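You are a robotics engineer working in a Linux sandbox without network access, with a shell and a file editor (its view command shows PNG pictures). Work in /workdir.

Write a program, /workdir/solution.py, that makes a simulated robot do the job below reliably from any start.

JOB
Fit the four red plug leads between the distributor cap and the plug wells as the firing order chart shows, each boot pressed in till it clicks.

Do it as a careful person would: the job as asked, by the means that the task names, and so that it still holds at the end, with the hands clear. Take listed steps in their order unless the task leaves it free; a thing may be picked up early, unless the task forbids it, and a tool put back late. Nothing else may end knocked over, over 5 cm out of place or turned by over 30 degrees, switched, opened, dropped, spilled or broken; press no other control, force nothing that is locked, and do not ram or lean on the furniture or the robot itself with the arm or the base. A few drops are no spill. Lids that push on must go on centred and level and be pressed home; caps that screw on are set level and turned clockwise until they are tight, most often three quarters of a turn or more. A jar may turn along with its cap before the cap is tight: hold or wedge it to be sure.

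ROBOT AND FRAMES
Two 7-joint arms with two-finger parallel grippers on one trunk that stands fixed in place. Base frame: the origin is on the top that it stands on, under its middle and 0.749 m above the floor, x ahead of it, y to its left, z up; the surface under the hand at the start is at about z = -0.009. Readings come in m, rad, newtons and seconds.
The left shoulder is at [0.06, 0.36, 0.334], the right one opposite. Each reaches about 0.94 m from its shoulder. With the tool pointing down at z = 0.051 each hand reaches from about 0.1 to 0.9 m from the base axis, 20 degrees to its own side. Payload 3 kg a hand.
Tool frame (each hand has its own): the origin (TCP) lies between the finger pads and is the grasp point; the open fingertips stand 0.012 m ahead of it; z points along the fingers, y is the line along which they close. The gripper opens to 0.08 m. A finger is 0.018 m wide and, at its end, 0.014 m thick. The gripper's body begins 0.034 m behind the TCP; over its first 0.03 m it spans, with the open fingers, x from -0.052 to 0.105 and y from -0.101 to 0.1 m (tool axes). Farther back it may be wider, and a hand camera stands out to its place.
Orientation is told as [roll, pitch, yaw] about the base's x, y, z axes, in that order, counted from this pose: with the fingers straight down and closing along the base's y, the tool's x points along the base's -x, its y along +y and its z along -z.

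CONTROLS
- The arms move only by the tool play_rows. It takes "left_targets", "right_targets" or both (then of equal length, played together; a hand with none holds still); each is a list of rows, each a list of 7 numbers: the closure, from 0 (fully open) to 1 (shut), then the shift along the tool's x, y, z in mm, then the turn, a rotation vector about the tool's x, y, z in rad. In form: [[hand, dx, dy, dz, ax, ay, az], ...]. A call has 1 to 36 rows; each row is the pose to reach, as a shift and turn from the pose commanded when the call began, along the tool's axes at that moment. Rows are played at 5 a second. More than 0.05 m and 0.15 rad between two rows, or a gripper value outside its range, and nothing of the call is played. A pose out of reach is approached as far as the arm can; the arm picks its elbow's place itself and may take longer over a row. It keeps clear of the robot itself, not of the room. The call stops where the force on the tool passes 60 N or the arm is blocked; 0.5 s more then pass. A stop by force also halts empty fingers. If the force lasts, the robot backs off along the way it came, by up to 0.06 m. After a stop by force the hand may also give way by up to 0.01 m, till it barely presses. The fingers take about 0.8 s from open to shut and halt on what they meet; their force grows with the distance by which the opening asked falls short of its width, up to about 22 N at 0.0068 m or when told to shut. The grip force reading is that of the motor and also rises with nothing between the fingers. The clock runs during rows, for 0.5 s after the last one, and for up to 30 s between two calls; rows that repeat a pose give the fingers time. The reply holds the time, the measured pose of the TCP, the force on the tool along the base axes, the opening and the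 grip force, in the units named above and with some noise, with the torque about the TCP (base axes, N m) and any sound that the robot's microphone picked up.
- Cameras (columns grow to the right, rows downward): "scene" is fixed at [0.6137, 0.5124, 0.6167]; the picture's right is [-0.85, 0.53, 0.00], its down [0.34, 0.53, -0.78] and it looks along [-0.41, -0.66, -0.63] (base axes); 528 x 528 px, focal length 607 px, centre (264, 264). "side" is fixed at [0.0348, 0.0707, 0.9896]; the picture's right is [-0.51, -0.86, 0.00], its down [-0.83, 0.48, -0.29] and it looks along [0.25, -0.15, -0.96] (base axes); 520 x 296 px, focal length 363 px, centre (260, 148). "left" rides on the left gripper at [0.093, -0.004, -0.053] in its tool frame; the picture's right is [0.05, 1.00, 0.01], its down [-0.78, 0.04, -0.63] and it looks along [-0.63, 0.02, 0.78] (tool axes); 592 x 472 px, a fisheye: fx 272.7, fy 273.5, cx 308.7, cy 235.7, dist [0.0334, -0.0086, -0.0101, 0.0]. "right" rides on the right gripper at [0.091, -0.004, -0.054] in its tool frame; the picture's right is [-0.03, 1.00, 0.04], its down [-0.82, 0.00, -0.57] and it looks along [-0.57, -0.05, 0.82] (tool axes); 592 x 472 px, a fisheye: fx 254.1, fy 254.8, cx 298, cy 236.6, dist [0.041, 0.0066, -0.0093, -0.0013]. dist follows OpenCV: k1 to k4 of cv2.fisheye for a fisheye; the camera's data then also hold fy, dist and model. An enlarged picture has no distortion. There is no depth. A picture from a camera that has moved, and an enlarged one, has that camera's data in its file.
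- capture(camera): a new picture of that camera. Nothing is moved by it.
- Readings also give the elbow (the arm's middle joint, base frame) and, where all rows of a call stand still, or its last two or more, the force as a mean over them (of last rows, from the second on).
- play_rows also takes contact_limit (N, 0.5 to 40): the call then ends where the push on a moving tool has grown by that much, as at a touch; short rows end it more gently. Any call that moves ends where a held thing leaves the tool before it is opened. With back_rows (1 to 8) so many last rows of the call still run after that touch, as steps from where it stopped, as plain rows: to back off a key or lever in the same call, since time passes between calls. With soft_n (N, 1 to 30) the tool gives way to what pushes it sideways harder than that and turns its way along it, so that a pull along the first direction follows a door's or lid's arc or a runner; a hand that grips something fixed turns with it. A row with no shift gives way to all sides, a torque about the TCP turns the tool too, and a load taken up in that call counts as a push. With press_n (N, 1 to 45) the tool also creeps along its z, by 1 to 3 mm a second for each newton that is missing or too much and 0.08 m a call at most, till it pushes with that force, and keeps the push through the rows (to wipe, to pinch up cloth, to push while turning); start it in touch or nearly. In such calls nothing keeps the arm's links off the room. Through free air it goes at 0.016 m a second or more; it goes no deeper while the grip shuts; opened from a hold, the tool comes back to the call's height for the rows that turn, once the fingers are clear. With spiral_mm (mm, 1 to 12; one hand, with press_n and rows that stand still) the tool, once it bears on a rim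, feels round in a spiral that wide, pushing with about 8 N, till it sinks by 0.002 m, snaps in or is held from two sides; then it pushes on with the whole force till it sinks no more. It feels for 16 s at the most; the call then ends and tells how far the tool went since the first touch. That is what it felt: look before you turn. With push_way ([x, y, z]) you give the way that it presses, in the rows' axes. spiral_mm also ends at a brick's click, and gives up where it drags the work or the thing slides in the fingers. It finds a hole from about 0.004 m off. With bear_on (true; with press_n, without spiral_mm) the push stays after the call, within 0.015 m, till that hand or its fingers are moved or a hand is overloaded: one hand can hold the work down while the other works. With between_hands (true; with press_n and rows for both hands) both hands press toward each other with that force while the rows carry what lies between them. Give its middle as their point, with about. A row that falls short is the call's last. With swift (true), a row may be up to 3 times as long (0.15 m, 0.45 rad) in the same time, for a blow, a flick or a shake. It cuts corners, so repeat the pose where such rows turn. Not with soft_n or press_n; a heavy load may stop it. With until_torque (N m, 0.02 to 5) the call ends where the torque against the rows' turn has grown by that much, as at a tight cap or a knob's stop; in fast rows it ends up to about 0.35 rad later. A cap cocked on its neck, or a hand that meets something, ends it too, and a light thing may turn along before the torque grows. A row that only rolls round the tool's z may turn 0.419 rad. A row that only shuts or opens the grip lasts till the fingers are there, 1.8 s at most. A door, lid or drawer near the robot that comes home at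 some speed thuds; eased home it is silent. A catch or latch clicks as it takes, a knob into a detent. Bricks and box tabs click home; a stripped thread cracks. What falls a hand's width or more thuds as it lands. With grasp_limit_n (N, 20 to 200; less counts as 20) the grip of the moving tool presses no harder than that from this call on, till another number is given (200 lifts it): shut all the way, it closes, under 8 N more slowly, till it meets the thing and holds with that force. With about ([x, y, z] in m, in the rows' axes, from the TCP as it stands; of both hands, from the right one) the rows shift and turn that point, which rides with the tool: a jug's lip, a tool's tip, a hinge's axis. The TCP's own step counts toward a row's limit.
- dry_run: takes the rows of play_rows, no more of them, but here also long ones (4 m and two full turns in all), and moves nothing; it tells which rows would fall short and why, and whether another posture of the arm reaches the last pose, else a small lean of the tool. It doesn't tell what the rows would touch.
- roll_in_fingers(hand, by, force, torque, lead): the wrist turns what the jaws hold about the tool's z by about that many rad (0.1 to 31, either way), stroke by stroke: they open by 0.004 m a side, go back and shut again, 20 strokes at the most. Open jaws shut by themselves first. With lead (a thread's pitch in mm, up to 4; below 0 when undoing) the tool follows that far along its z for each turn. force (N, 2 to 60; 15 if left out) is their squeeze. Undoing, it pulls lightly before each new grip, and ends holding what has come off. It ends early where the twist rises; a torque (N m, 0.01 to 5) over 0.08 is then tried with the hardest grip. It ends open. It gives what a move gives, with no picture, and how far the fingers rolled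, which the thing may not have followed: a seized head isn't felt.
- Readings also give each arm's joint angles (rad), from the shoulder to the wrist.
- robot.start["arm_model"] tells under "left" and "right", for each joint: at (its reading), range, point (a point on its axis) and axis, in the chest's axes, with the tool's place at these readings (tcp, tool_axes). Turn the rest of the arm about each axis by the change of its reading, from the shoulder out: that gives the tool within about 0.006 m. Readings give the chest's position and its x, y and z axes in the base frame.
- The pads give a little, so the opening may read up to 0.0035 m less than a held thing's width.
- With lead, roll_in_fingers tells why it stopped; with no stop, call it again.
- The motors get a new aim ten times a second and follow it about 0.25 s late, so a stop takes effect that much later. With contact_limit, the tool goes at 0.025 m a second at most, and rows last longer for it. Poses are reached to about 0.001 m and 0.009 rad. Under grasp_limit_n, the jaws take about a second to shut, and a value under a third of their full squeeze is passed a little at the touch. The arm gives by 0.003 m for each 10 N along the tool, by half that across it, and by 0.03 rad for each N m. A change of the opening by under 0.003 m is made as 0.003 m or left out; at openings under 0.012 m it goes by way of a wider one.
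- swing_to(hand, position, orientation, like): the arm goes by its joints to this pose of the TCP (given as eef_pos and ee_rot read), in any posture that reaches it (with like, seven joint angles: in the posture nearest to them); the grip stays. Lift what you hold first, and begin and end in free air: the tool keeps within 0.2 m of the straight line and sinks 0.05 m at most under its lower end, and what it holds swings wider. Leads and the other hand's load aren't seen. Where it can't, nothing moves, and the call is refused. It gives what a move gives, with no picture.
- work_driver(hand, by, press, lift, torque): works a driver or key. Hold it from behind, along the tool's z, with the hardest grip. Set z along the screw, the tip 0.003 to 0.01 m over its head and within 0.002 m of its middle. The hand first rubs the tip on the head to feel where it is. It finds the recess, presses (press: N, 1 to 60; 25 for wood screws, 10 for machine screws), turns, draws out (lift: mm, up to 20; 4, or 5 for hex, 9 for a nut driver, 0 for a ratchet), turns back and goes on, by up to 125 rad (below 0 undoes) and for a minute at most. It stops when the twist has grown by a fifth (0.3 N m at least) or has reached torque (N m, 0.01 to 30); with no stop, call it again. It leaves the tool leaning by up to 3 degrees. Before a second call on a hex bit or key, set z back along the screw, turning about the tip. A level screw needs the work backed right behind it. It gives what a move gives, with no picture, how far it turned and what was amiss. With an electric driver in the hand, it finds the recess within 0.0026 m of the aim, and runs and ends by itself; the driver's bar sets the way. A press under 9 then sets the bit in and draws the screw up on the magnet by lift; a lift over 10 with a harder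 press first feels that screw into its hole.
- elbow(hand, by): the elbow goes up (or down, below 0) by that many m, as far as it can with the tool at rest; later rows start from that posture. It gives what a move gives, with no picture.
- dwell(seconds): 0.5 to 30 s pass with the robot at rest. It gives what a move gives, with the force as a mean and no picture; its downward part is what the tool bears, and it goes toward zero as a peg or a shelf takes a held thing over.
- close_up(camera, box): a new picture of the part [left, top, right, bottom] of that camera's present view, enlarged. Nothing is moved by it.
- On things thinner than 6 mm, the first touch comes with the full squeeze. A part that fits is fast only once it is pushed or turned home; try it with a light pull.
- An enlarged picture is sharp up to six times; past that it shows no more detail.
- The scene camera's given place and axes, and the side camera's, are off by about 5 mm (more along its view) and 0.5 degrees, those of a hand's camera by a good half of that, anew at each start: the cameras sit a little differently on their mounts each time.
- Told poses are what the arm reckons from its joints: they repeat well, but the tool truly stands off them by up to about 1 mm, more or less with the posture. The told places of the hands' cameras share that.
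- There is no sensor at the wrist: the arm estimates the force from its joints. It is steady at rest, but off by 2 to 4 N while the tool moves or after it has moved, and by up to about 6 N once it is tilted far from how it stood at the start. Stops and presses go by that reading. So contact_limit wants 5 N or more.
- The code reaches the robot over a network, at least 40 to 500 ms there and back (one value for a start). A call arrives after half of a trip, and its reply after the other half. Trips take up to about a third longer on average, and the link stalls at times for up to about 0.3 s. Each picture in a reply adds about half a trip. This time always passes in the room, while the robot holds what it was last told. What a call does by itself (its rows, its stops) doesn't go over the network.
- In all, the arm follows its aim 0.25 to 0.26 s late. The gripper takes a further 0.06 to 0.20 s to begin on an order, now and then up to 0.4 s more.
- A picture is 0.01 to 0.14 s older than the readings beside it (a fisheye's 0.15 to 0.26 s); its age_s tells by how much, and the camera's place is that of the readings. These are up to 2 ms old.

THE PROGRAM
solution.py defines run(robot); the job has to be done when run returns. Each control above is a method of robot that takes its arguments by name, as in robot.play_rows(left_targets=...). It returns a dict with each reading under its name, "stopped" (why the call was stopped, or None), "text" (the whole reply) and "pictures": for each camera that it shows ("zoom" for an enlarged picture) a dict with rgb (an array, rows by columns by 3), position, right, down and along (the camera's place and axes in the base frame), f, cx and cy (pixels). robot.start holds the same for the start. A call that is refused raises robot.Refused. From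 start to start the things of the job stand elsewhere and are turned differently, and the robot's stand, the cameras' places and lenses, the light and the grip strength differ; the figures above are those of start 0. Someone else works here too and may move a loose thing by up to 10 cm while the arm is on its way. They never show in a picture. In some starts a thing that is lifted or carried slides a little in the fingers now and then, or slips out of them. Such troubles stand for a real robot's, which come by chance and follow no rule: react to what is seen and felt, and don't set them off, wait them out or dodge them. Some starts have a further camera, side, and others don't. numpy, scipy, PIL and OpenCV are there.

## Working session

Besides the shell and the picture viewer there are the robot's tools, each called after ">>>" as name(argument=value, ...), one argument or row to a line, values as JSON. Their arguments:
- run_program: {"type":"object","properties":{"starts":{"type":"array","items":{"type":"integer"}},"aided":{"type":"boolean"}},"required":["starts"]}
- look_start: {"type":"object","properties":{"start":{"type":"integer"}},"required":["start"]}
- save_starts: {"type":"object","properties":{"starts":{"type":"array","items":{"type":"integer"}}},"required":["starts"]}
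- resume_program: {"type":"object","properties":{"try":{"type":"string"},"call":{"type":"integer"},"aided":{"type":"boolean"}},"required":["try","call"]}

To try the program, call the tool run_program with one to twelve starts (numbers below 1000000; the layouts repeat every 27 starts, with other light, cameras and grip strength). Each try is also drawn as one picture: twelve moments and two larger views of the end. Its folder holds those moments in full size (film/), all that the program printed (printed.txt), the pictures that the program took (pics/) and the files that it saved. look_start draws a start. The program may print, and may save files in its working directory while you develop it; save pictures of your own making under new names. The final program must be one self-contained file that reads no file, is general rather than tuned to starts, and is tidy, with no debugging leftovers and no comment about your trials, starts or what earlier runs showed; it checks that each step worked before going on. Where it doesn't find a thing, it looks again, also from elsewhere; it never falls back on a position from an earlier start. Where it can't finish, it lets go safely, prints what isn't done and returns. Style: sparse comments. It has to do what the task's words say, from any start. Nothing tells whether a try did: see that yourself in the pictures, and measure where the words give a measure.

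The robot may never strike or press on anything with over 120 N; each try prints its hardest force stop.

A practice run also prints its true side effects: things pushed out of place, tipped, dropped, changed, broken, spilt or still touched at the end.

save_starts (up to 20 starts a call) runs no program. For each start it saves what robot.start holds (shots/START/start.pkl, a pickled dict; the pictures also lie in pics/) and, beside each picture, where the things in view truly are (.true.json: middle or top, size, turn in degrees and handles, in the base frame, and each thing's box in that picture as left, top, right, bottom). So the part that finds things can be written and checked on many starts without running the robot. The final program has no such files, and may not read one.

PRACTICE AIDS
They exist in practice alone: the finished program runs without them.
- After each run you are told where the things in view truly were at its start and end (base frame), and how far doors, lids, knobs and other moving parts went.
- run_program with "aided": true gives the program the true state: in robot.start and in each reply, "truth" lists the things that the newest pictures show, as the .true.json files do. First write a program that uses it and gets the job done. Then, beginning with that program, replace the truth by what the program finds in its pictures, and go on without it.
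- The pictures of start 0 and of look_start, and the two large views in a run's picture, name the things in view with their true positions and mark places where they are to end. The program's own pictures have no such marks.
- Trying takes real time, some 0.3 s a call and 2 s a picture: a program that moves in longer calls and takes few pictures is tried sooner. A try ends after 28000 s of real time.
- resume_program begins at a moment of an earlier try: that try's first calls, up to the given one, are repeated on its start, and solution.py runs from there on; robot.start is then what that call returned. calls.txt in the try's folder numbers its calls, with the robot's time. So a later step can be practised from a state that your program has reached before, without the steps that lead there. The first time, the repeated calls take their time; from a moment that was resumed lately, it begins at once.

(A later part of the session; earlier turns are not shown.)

```bash
cd /workdir && wc -l dev/parts/* && cat dev/parts/50_rig.py
```

```text
  159 dev/parts/00_geo.py
   60 dev/parts/10_stand.py
   68 dev/parts/15_holes.py
   72 dev/parts/17_chart.py
  381 dev/parts/20_see.py
   91 dev/parts/40_arm.py
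   41 dev/parts/45_room.py
  300 dev/parts/50_rig.py
  144 dev/parts/60_survey.py
  258 dev/parts/70_plan.py
  277 dev/parts/80_act.py
 1851 total


# ---------------------------------------------------------------- moving and looking

MARGINS = np.array([0.012, 0.02])  # room kept to rigid things and to cables


class Rig:
    """The robot, with what is known of the room around it."""

    def __init__(self, robot):
        self.robot, self.reading = robot, robot.start
        chest = Pose(np.array(robot.start["chest axes"], float).T, np.array(robot.start["chest position"]))
        self.arms = {h: Arm(robot.start["arm_model"][h], chest) for h in HANDS}
        self.closure = {h: 0.0 for h in HANDS}
        self.white = {h: np.ones(3, np.float32) for h in HANDS}
        self.trim = {h: Pose(np.eye(3), np.zeros(3)) for h in HANDS}
        self.lens = {h: View(robot.capture(camera=h)["pictures"][h], h) for h in HANDS}
        self.told_mount = {h: self.pose(h).inverse().then(self.lens[h].pose) for h in HANDS}
        self.shell = {h: hand_spheres(self.told_mount[h].p) for h in HANDS}
        self.proven = {h: [self.joints(h)] for h in HANDS}
        self.random = np.random.default_rng(0)
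        self.stand = None
        self.hard = self.soft = np.zeros((0, 4))
        self.sounds, self.failed = "", []

    def pose(self, hand):
        R = Rotation.from_euler("xyz", self.reading[hand + "_ee_rot"]).as_matrix() @ TOOL_DOWN
        return Pose(R, np.array(self.reading[hand + "_eef_pos"], float))

    def joints(self, hand):
        return np.array(self.reading[hand + "_joint angles"], float)

    def width(self, hand):
        return self.reading[hand + "_width"]

    def force(self, hand):
        return np.array(self.reading[hand + "_ft_force"], float)

    def mount(self, hand):
        return self.told_mount[hand].then(self.trim[hand])

    def take(self, reply):
        self.reading = reply
        self.sounds += "".join(line for line in reply["text"].splitlines() if line.startswith("heard"))
        if "out of reach" in reply["text"]:
            raise Trouble("a pose was out of reach")
        return reply["stopped"]

    def rows(self, hand, poses):
        now = self.pose(hand)
        return [[self.closure[hand], *(1000 * now.local(p.p)).tolist(), *turn_of(now.R.T @ p.R).tolist()]
                for p in poses]

    def play(self, hand, poses, **options):
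        for k in range(0, len(poses), 36):
            stopped = self.take(self.robot.play_rows(**{hand + "_targets": self.rows(hand, poses[k:k + 36])}, **options))
            if stopped:
                return stopped
        return None

    def slide(self, hand, *goals, step=0.02, **options):
        poses = [pose for a, b in zip((self.pose(hand),) + goals, goals) for pose in a.line_to(b, step, 0.1)]
        return self.play(hand, poses + poses[-1:], **options)

    def can_slide(self, hand, *goals):
        q = [self.joints(hand)]
        for a, b in zip((self.pose(hand),) + goals, goals):
            for pose in a.line_to(b, 0.02, 0.1):
                solved, reached = self.arms[hand].solve(pose.R, pose.p, q[-1])
                if not reached[0] or norm(solved[0] - q[-1]) > 0.6:
                    return False
                q.append(solved[0])
        gaps = self.arm_gap(hand, np.array(q))
        return gaps.min() > min(-0.003, gaps[0] - 0.002)

    def grip(self, hand, opening):
        self.closure[hand] = float(np.clip(1 - opening / 0.08, 0, 1))
        self.play(hand, [self.pose(hand)] * 2)
        return self.width(hand)

    def balls(self, hand):
        shape = np.vstack([finger_spheres(self.width(hand)), self.shell[hand]])
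        centres, radii = self.arms[hand].body(self.joints(hand), shape)
        centres[0, :len(shape)] = self.pose(hand).world(shape[:, :3])
        return np.column_stack([centres[0], radii])

    def view(self, hand, data):
        view = View(data, hand)
        view.rgb /= self.white[hand]
        view.pose = view.pose.then(self.trim[hand])
        view.robot = np.vstack([self.balls(h) for h in HANDS])
        return view

    def look(self, hand):
        return self.view(hand, self.robot.capture(camera=hand)["pictures"][hand])

    def zoom(self, hand, point, radius):
        """An enlarged picture of what lies within that radius of a point."""
        lens = self.lens[hand]
        lens.pose = self.pose(hand).then(self.mount(hand))
        half = np.clip(lens.f[0] * np.arctan(radius / norm(point - lens.pose.p)) / 1.1, 45, 145)
        middle = np.clip(lens.project(point), half, np.array(lens.rgb.shape[1::-1]) - half)
        box = np.round([*(middle - half), *(middle + half)]).astype(int).tolist()
        return self.view(hand, self.robot.close_up(camera=hand, box=box)["pictures"]["zoom"])

    def room(self, points):
        """Distance to whatever does not give way, the bench top aside."""
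        shoulders = [arm.points[0] for arm in self.arms.values()]
        return np.min([robot_distance(points, shoulders), stand_distance(points, self.stand),
                       backdrop_distance(points, self.stand), sphere_gap(points, self.hard)], axis=0)

    def arm_gap(self, hand, q, floor=0.0):
        """Least room between the arm, fingers aside, and anything rigid but the other arm."""
        centres, radii = self.arms[hand].body(q, self.shell[hand])
        large = radii > 0.03
        gap = np.minimum(self.room(centres) - 0.005 * large,
                         centres[..., 2] - self.stand.table - np.where(large, 0.03, floor)) - radii
        own = norm(centres[:, ~large, None] - centres[:, None, -7:]) - radii[-7:] - radii[~large, None]
        return np.minimum(gap.min(axis=1), own.min(axis=(1, 2)) - 0.01)

    def free_gaps(self, hand, q, apart=0.025):
        """Least room of the whole arm to anything rigid, and to the cables."""
        fingers = finger_spheres(self.width(hand))
        centres, radii = self.arms[hand].body(q, np.vstack([fingers, self.shell[hand]]))
        tips = centres[:, :len(fingers)]
        own = np.minimum(self.room(tips) - fingers[:, 3], tips[..., 2] - self.stand.table - 0.035)
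        other = sphere_gap(centres, self.balls(other_hand(hand)), 0.3) - radii - apart
        return np.column_stack([np.min([self.arm_gap(hand, q, 0.03), own.min(axis=1), other.min(axis=1)], axis=0),
                                (sphere_gap(centres, self.soft) - radii).min(axis=1)])

    def postures(self, hand, goal, count=75):
        """Different postures that reach a pose without touching anything rigid, the easiest first."""
        arm, now = self.arms[hand], self.joints(hand)
        proven = self.random.choice(self.proven[hand][-60:], count // 2)
        seeds = np.vstack([now, now + self.random.normal(0, 0.5, (count // 3, 7)), self.random.normal(proven, 0.15),
                           self.random.uniform(arm.low, arm.high, (count, 7)) * [0.6, 1, 0.6, 1, 0.9, 1, 1]])
        q, reached = arm.solve(goal.R, goal.p, seeds)
        q = q[reached]
        q = q[self.arm_gap(hand, q) > 0]
        q = q[np.argsort(arm.strain(q) + 0.1 * norm(q - now))]
        q = q[[k for k in range(len(q)) if norm(q[:k] - q[k]).min(initial=9) > 0.25]]
        self.proven[hand] += list(q)
        return q

    def passable(self, hand, start, ends):
        """Which swings from one posture to others keep clear, and the room at both their ends."""
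        ends = np.atleast_2d(ends)
        q = np.linspace(start + 0 * ends, ends, int(np.abs(ends - start).max() / 0.04) + 3).reshape(-1, 7)
        gaps = self.free_gaps(hand, q).reshape(-1, len(ends), 2)
        places = self.arms[hand].forward(q)[1].reshape(-1, len(ends), 3)
        near_ends = np.min([gaps[k] - 0.003 + 0.12 * norm(places - places[k])[..., None] for k in (0, -1)], axis=0)
        return np.all(gaps >= np.minimum(MARGINS, near_ends), axis=(0, 2)), gaps[0], gaps[-1]

    def way_out(self, hand, q):
        """Postures that lead from q, step by step, up into the free air above the work."""
        arm, chain, count = self.arms[hand], [q], 40
        for _ in range(14):
            pose = arm.pose(chain[-1])
            if pose.p[2] > self.stand.table + 0.32:
                break
            size, noise = self.random.uniform(0.2, 1, (count, 1)), self.random.normal(size=(count, 13))
            ends = arm.solve(turn(0.15 * size * noise[:, :3]) @ pose.R, pose.p + size * (0.05 * UP + 0.035 * noise[:, 3:6]),
                             chain[-1] + 0.08 * size * noise[:, 6:], 3)[0]
            clear, before, after = self.passable(hand, chain[-1], ends)
            clear &= np.all(after >= np.minimum(MARGINS, before), axis=1)
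            merit = arm.forward(ends)[1][:, 2] + np.minimum(after, 0.04) @ [1.5, 2.5] - 0.02 * arm.strain(ends)
            if clear.any():
                chain.append(ends[clear][merit[clear].argmax()])
        return chain

    def bridge(self, hand, start, goal):
        """Up to two postures by which the arm gets from start to goal; None if there are none."""
        arm = self.arms[hand]
        if self.passable(hand, start, goal)[0]:
            return []
        for spread in (0.3, 0.5, 0.8):
            nodes = start + self.random.uniform(0, 1, (80, 1)) * (goal - start) + self.random.normal(0, spread, (80, 7))
            nodes = np.clip(nodes, arm.low + 0.15, arm.high - 0.15)
            nodes = nodes[np.all(self.free_gaps(hand, nodes) > MARGINS + 0.01, axis=1)]
            nodes = nodes[np.argsort(norm(nodes - start) + norm(nodes - goal))][:12]
            first, last = ([k for k, node in enumerate(nodes) if self.passable(hand, end, node)[0]] for end in (start, goal))
            for i, j in sorted(itertools.product(first, last), key=lambda ij: (ij[0] != ij[1], sum(ij)))[:12]:
                if i == j or self.passable(hand, nodes[i], nodes[j])[0]:
                    return [nodes[i], nodes[j]][i == j:]
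        return None

    def straightened(self, hand, chain):
        """The chain without its first posture and without those that can be skipped."""
        route, at = [], 0
        while at < len(chain) - 1:
            skips = (k for k in range(len(chain) - 1, at + 1, -1) if self.passable(hand, chain[at], chain[k])[0])
            at = next(skips, at + 1)
            route.append(chain[at])
        return route

    def route(self, hand, goals):
        """Postures that lead through free air to one of the goals; None if there are none."""
        for goal in goals[:4]:
            if self.passable(hand, self.joints(hand), goal)[0]:
                return [goal]
        for goal in itertools.islice(itertools.cycle(goals), 4):
            up, down = self.way_out(hand, self.joints(hand)), self.way_out(hand, goal)[::-1]
            between = self.bridge(hand, up[-1], down[0])
            if between is not None:
                return self.straightened(hand, up + between + down)
        return None

    def follow(self, hand, route):
        """Swing along a route; where the arm is caught, it goes back and shuns that spot."""
        trail = [self.joints(hand)]
        try:
            for q in route:
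                self.swing(hand, q)
                if norm(self.force(hand)) > 14:
                    raise Trouble("something pulled at the %s hand" % hand)
                trail.append(q)
        except Trouble:
            self.soft = np.vstack([self.soft, spheres(self.pose(hand).p, 0.02)])
            for q in trail[::-1]:
                self.swing(hand, q)
            raise

    def travel(self, hand, goals):
        """Go to one of the postures; tells whether there was a way."""
        route = self.route(hand, goals)
        self.follow(hand, route or [])
        return route is not None

    def rise(self, hand):
        self.follow(hand, self.straightened(hand, self.way_out(hand, self.joints(hand))))

    def swing(self, hand, q, depth=2):
        arm, start = self.arms[hand], self.joints(hand)
        track = arm.forward(np.linspace(start, q, 12))[1]
        bulge = norm(track - np.linspace(track[0], track[-1], 12)).max()
        if depth == 0 or (bulge < 0.15 and track[:, 2].min() > min(track[0, 2], track[-1, 2]) - 0.04):
            goal = arm.pose(q)
            angles = Rotation.from_matrix(goal.R @ TOOL_DOWN).as_euler("xyz")
            try:
                return self.insist(self.take(self.robot.swing_to(hand=hand, position=goal.p.tolist(),
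                                                                 orientation=angles.tolist(), like=q.tolist())))
            except self.robot.Refused:
                if depth == 0:
                    return self.insist(self.slide(hand, *map(arm.pose, np.linspace(start, q, 5)[1:])))
        self.swing(hand, (start + q) / 2, depth - 1)
        return self.swing(hand, q, depth - 1)

    @staticmethod
    def insist(stopped):
        if stopped:
            raise Trouble("a move was %s" % stopped.split(";")[0])

    def back_off(self, hand, distance, toward):
        """Move straight into freer air, roughly in that direction."""
        arm, pose = self.arms[hand], self.pose(hand)
        ways = unit(unit(toward) + self.random.normal(0, 0.5, (40, 3)) * np.linspace(0, 1, 40)[:, None])
        q, merit = np.tile(self.joints(hand), (40, 1)), 0.03 * ways @ unit(toward)
        least = min(self.free_gaps(hand, q[0])[0, 0] - 0.002, 0.002)
        for share in np.linspace(0, 1, 7)[1:]:
            q, reached = arm.solve(pose.R, pose.p + share * distance * ways, q)
            gaps = np.minimum(self.free_gaps(hand, q), 0.02)
            merit += np.where(reached & (gaps[:, 0] > least), gaps @ [0.2, 0.1], -np.inf)
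        if merit.max() > -np.inf:
            self.slide(hand, pose.shifted(distance * ways[merit.argmax()]), step=0.008, contact_limit=25)

    def park(self, hand):
        place = np.array([0.33, 0.58 if hand == "left" else -0.58, 0.44])
        if norm(self.pose(hand).p - place) > 0.03 and not self.travel(hand, self.postures(hand, Pose(TOOL_DOWN, place))):
            raise Trouble("no free way for the %s arm" % hand)

    def peer(self, hand, eye, target, right=(0, 1, 0), dip=0.3):
        """Bring the camera to `eye`, or near it, with the target just clear of the fingers."""
        for stray in np.linspace(0, 1, 16):
            place = eye + stray * self.random.normal([0, 0, 0.03], [0.06, 0.08, 0.03])
            axes = frame(target - place, right) @ turn([0, 0, stray * self.random.normal(0, 0.6)]) @ turn([-dip, 0, 0])
            q = self.postures(hand, Pose(axes, place).then(self.mount(hand).inverse()))
            if self.travel(hand, q[self.free_gaps(hand, q).min(axis=1) > 0.02]):
                return True
        return False

    def watch(self, hand, target, blind):
        """Bring the camera to where it has a free view of the target, across the direction `blind`."""
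        arm, mount, count = self.arms[hand], self.mount(hand), 6000
        ways = unit(self.random.normal([0, 0, 0.7], [1, 1, 0.3], (count, 3)))
        distances = self.random.uniform(0.17, 0.42, count)
        R = frame(-ways, self.random.normal(size=(count, 3))) @ turn(self.random.uniform([-0.5, -0.6, 0], [0, 0.6, 0], (count, 3)))
        R = R @ mount.R.T
        p = target + distances[:, None] * ways - R @ mount.p
        costs = 4 * distances + 2.5 * (ways @ blind) ** 2 + 2 * ways[:, 2] ** 2
        some = np.flatnonzero((R[:, 2, 2] < -0.55) & (np.abs(ways @ blind) < 0.8) & (ways[:, 2] < 0.8))
        steps = np.arange(0.016, 0.17, 0.008)
        sight = target + steps[:, None] * ways[some, None]
        costs[some] += 1.5 * ramp(sphere_gap(sight, self.soft).min(axis=1), 0.015, 0)
        free = np.minimum(self.room(sight), sphere_gap(sight, self.balls(other_hand(hand)))) > np.minimum(0.3 * steps, 0.015)
        some = some[free.all(axis=1)]
        q, reached = arm.solve(R[some], p[some], np.tile(self.joints(hand), (len(some), 1)))
        costs = costs[some] + arm.strain(q) + 0.1 * norm(q - self.joints(hand))
        usable = reached & (self.free_gaps(hand, q, 0.06).min(axis=1) > 0.02)
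        return self.travel(hand, q[usable][np.argsort(costs[usable])])
```

```bash
cd /workdir && cat dev/parts/80_act.py
```

```text
# ---------------------------------------------------------------- handling a boot

def look_in_hand(rig, hand, held, cameras):
    """Where the boot really sits in the fingers."""
    if rig.width(hand) < 2 * held.kind.radius - 0.005:
        raise Trouble("the boot slipped out of the fingers")
    pose = rig.pose(hand)
    views = [rig.zoom(camera, pose.world(held.at(0.4 * held.kind.length)), 0.8 * held.kind.length) for camera in cameras]
    for view in views:
        features(view)
        view.pose = pose.inverse().then(view.pose)
    seen = measure_held(views, held)
    A = frame(held.way, [0, 1, 0])
    dbg("HELD", len(views), "%.2f" % seen.score, "tip", ((seen.tip - held.tip) @ A * 1000).round(1), "tilt", np.degrees(seen.way @ A)[:2].round(1))
    keep("held%03d" % len(rig.robot.calls), (views, held, seen, pose))
    if seen.score < 0.12:
        raise Trouble("the boot is not seen in the fingers")
    return seen


def drift(rig, hand, boot):
    """How far a boot is off its expected place, as far as one camera can tell."""
    view = rig.zoom(hand, boot.middle, 0.06)
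    seen = fit_boot([view], boot, 0.003, 0.025)
    sight = unit(boot.middle - view.pose.p)
    shift = across(seen.middle - boot.middle, sight)
    dbg("PRE", "%.2f" % seen.score, (shift * 1000).round(1), seen.way - boot.way)
    keep("pre%03d" % len(rig.robot.calls), (view, boot, seen))
    if seen.score < 0.3 or norm(shift) > 0.008:
        raise Trouble("the boot is no longer where it was")
    lying = boot.middle[2] < rig.stand.table + 2 * boot.kind.radius
    return shift - lying * sight * shift[2] / min(sight[2], -0.5)


def close_on(rig, plan):
    thickness = 2 * (plan.boot.kind.radius if plan.grasp.on_boot else CABLE_RADIUS)
    excess = rig.grip(plan.hand, 0) - thickness
    dbg("WIDTH", excess, thickness)
    if not -0.005 < excess < (0.014 if plan.hole is None and plan.grasp.on_boot else 0.005):
        raise Trouble("the fingers did not close on the lead")


def settle_grip(rig, plan):
    """Closing may squeeze a boot along its axis; take it anew till it sits as planned."""
    hand, held = plan.hand, plan.grasp.held
    for _ in range(2):
        slip = (look_in_hand(rig, hand, held, [hand]).middle - held.middle) @ held.way
        if -0.002 < slip < 0.004:
            return
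        dbg("REGRIP", round(slip * 1000, 1))
        pose = rig.pose(hand)
        rig.grip(hand, rig.width(hand) + 0.007)
        rig.slide(hand, pose.shifted(slip * pose.R @ held.way), step=0.003, contact_limit=8)
        close_on(rig, plan)


def pick_up(rig, plan):
    hand, grasp = plan.hand, plan.grasp
    rig.park(other_hand(hand))
    rig.grip(hand, grasp.opening)
    if not rig.travel(hand, plan.path[:1]):
        raise Trouble("no free way to the lead")
    goal = grasp.pose.shifted(drift(rig, hand, plan.boot) if grasp.on_boot else 0)
    if rig.slide(hand, goal.shifted(0.35 * (grasp.above.p - grasp.pose.p)), step=0.012):
        raise Trouble("the hand met something on its way down")
    rig.slide(hand, goal, step=0.004, contact_limit=8)
    if norm(rig.pose(hand).p - goal.p) > 0.005:
        raise Trouble("the hand did not get down to the lead")
    close_on(rig, plan)
    if plan.hole is not None:
        settle_grip(rig, plan)
    if rig.slide(hand, grasp.above, step=0.012):
        raise Trouble("the lead was lost while lifting it")


def set_down(rig, hand, pose):
    rig.slide(hand, pose, step=0.005, contact_limit=7)


def carry(rig, plan):
    try:
        rig.follow(plan.hand, plan.path[1:])
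    except Trouble:
        if norm(rig.pose(plan.hand).p - plan.grasp.above.p) < 0.02:
            set_down(rig, plan.hand, plan.grasp.pose)
        raise
    if rig.width(plan.hand) < 0.002:
        raise Trouble("the lead slipped out of the fingers")


def hover(rig, hand, held, mouth, height):
    """Hold the boot upright with its tip at that height over a hole; gives the pose that has it home."""
    for swerve in (0, 0.1, -0.1, 0.2, -0.2, 0.35, -0.35, 0.5, -0.5):
        pose = rig.pose(hand)
        seat = seat_pose(held, mouth, turn(swerve * UP) @ heading_of(pose))
        heights = [max(height, (pose.world(held.tip)[2] - mouth[2] + height) / 2), height]
        stages = [seat.shifted((held.kind.plug + h) * UP) for h in heights]
        if hand_costs(rig, hand, [seat.shifted(0.003 * UP)], [rig.width(hand)], -0.003)[0] < np.inf and rig.can_slide(hand, *stages, seat):
            rig.insist(rig.slide(hand, *stages, step=0.005, contact_limit=20))
            return seat
    raise Trouble("the boot cannot be brought upright over its hole")


def press(rig, hand, seat, kind):
    """Feel for the hole and push the boot in, step by step harder and without side load; tells whether it clicked."""
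    rig.sounds, rest, down, eased = "", rig.force(hand), (seat.R.T @ -UP).tolist(), 0
    rig.play(hand, [rig.pose(hand)] * 11, press_n=28, spiral_mm=4, push_way=down)
    for step in range(8):
        off, force = rig.pose(hand).p - seat.p, rig.force(hand)
        dbg("PRESS", rig.sounds, (off @ frame(UP, heading_of(seat)) * 1000).round(1), (force - rest).round())
        entered = norm(off[:2]) < 0.004 and -0.004 < off[2] < kind.plug - 0.005
        if "snap" in rig.sounds or not entered or norm(force) > 53:
            break
        ease = 0.0002 * across(force - rest, UP)
        eased = eased + ease
        if step < 2:
            rig.play(hand, [rig.pose(hand).shifted(ease)] * 8, press_n=45, push_way=down)
        else:
            rig.play(hand, [rig.pose(hand).shifted(ease - 0.0012 * UP)] * 3)
    if (rig.force(hand) - rest)[2] > 10:
        rig.play(hand, [rig.pose(hand).shifted(-eased)] * 8, press_n=max(rest[2], 0) + 4, push_way=down)
    return "snap" in rig.sounds


def insert(rig, plan, cameras):
    hand, held, mouth = plan.hand, plan.grasp.held, rig.stand.holes[plan.hole]
    for _ in range(3):
        held = look_in_hand(rig, hand, held, cameras)
        if norm(rig.pose(hand).R @ held.way + UP) > 0.06:
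            hover(rig, hand, held, mouth, 0.04)
            held = look_in_hand(rig, hand, held, cameras)
        seat = hover(rig, hand, held, mouth, 0.003)
        if press(rig, hand, seat, held.kind):
            keep("home%03d" % len(rig.robot.calls), ([rig.zoom(c, mouth + 0.012 * UP, 0.04) for c in cameras], plan.hole))
            return Boot(held.kind, mouth - held.kind.plug * UP, -UP, 1.0, plan.hole)
        keep("fail%03d" % len(rig.robot.calls), [rig.zoom(c, mouth, 0.045) for c in cameras])
        pose = rig.pose(hand)
        rig.insist(rig.slide(hand, pose.shifted((seat.p[2] - pose.p[2] + held.kind.plug + 0.04) * UP), step=0.005))
    raise Trouble("the boot did not click")


def arch(first, second, length, play):
    """Spheres that cover the cable from a boot to its mate, which is dragged along if it is loose."""
    t, span = np.linspace(0, 1, 30)[:, None], across(second.root - first.root, UP)
    end = second.root - (not second.seated) * max(0, norm(span) - 0.65 * length) * unit(span)
    for lever in np.arange(0.02, 0.4, 0.01):
        line = ((1 - t) ** 2 * (1 + 2 * t) * first.root + t ** 2 * (3 - 2 * t) * end
                - 3 * lever * t * (1 - t) * ((1 - t) * first.way + t * second.seated * second.way))
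        if norm(np.diff(line, axis=0)).sum() > length:
            break
    return np.hstack([line, CABLE_RADIUS + play * (4 * t * (1 - t) if second.seated else t)])


def fit(rig, lead, plan):
    """Press the held boot home under the other hand's camera, or else take it back to the bench."""
    hand, other, boot = plan.hand, other_hand(plan.hand), plan.grasp.held.moved(rig.pose(plan.hand))
    cable = arch(boot, lead.mate(boot), lead.length, 0.07)
    try:
        with rig.minding(cable):
            watched = rig.watch(other, boot.at(0.005), heading_of(plan.goal), cable)
        return insert(rig, plan, HANDS if watched else [hand])
    except Trouble as trouble:
        dbg("TROUBLE0", trouble)
        if rig.width(hand) > 0.002:
            rig.insist(rig.slide(hand, rig.arms[hand].pose(plan.path[-1]), step=0.008))
            with rig.minding(cable):
                rig.park(other)
            rig.follow(hand, plan.path[-2::-1])
            set_down(rig, hand, plan.grasp.pose)
        raise
    finally:
        with rig.minding(cable):
            rig.rise(other)


def withdraw(rig, hand, opening, away):
    """Let go and move the hand out into free air."""
    rig.grip(hand, max(opening, rig.width(hand) + 0.009))
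    backward = -rig.pose(hand).R[:, 2]
    rig.back_off(hand, 0.035, backward)
    if hand_costs(rig, hand, [rig.pose(hand)], [0.06], 0)[0] < 0.5:
        rig.grip(hand, 0.06)
    rig.back_off(hand, 0.06, backward + 0.5 * UP + away)


# ---------------------------------------------------------------- the job

def next_steps(bench, wiring, seated):
    """The (lead, boot, hole) that could be done next, those of leads that lie free first."""
    filled = {boot.hole for boot in seated}
    for _, tower, well in wiring:
        if tower not in filled:
            return [(lead, lead.short, tower) for lead in sorted(bench.leads, key=bench.burden) if not lead.short.seated]
        if well not in filled:
            return [(lead, lead.long, well) for lead in bench.leads if lead.short.hole == tower and not lead.long.seated]
    return []


def choose(rig, bench, steps):
    """The lead to take and the plan for it: fit its boot, or else lay it where it can be taken better."""
    for _, group in itertools.groupby(steps, key=lambda step: bench.burden(step[0]) > 0):
        group, found = list(group), []
        for lead, boot, hole in group:
            rig.hard, rig.soft = bench.obstacles(lead)
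            plans = (plan_fitting(rig, hand, boot, lead.mate(boot), hole, lead.line) for hand in HANDS)
            found += [(lead, plan) for plan in plans if plan]
        for lead, boot, hole in group if all(plan.cost > 7 for _, plan in found) else ():
            rig.hard, rig.soft = bench.obstacles(lead)
            places = resting_places(rig, lead, boot, hole)
            found += [(lead, plan) for plan in (plan_shifting(rig, h, lead, boot, places) for h in HANDS) if plan]
        rig.hard, rig.soft = bench.obstacles()
        if found:
            return min(found, key=lambda item: item[1].cost)
    raise Trouble("no way to take the next boot" if steps else "the next lead was not made out")


def carry_out(rig, bench, lead, plan, seated):
    hand, mate, opening = plan.hand, lead.mate(plan.boot), plan.grasp.opening
    try:
        pick_up(rig, plan)
        rig.hard, rig.soft = bench.obstacles(lead)
        carry(rig, plan)
        if plan.hole is None:
            set_down(rig, hand, plan.goal)
            opening += 0.008
        else:
            seated.append(fit(rig, lead, plan))
            rig.hard, opening = np.vstack([rig.hard, seated[-1].balls()]), 0
    finally:
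        if rig.closure[hand] == 1 or norm(rig.pose(hand).p - plan.grasp.pose.p) < 0.05:
            boot = plan.grasp.held.moved(rig.pose(hand))
            if mate.seated or not opening:
                rig.soft = np.vstack([rig.soft, arch(boot, mate, lead.length, 0.025)])
            withdraw(rig, hand, opening, 0.5 * unit(across(boot.root - mate.root, UP)))


def work(rig, wiring, seated):
    setbacks = 0
    for turn_number in range(20):
        plan = None
        try:
            views = scan(rig, 0.012 * min(1 + setbacks, 4))
            dbg("CHECK", [round(float(seat_score(views, boot)), 2) for boot in seated])
            seated[:] = [boot for boot in seated if seat_score(views, boot) > 0.35]
            bench = study(views, rig.stand, seated)
            rig.hard, rig.soft = bench.obstacles()
            keep("scan%02d" % turn_number, dict(views=views, stand=rig.stand, seated=seated, boots=bench.boots, cloud=bench.cloud, leads=bench.leads, call=len(rig.robot.calls)))
            dbg("SCAN", turn_number, len(views), " ".join("%s%.2f" % (b.kind.name[0], b.score) for b in bench.boots if not b.seated), [(l.short.hole, l.long.hole, round(float(l.length), 3), int(bench.burden(l))) for l in bench.leads])
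            if len(seated) == 8 or setbacks == 6:
                return
            lead, plan = choose(rig, bench, next_steps(bench, wiring, seated))
            dbg("PLAN", turn_number, "h%s" % plan.hole, plan.boot.kind.name, rig.stand.pose.local(plan.boot.middle).round(3), plan.boot.way.round(2), describe(plan, rig.stand), "#%d" % len(rig.robot.calls))
            carry_out(rig, bench, lead, plan, seated)
            setbacks = 0
        except Trouble as trouble:
            dbg("TROUBLE", trouble)
            print("Looking again: %s." % trouble)
            setbacks += 1
            rig.failed += [plan] if plan else []


def run(robot):
    rig, wiring, seated = Rig(robot), [], []
    try:
        locate_stand(rig)
        wiring = read_wiring(rig, measure_stand(rig))
        work(rig, wiring, seated)
        for hand in HANDS:
            rig.park(hand)
    except Trouble as trouble:
        print("Stopped: %s." % trouble)
    filled = {boot.hole for boot in seated}
    missing = ["%s %d" % (name, number) for number, *holes in sorted(wiring)
               for name, hole in zip(("tower", "well"), holes) if hole not in filled]
    print("All four leads are fitted." if len(filled) == 8 else "Not done: no boot in %s." % (", ".join(missing) or "any hole"))
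```

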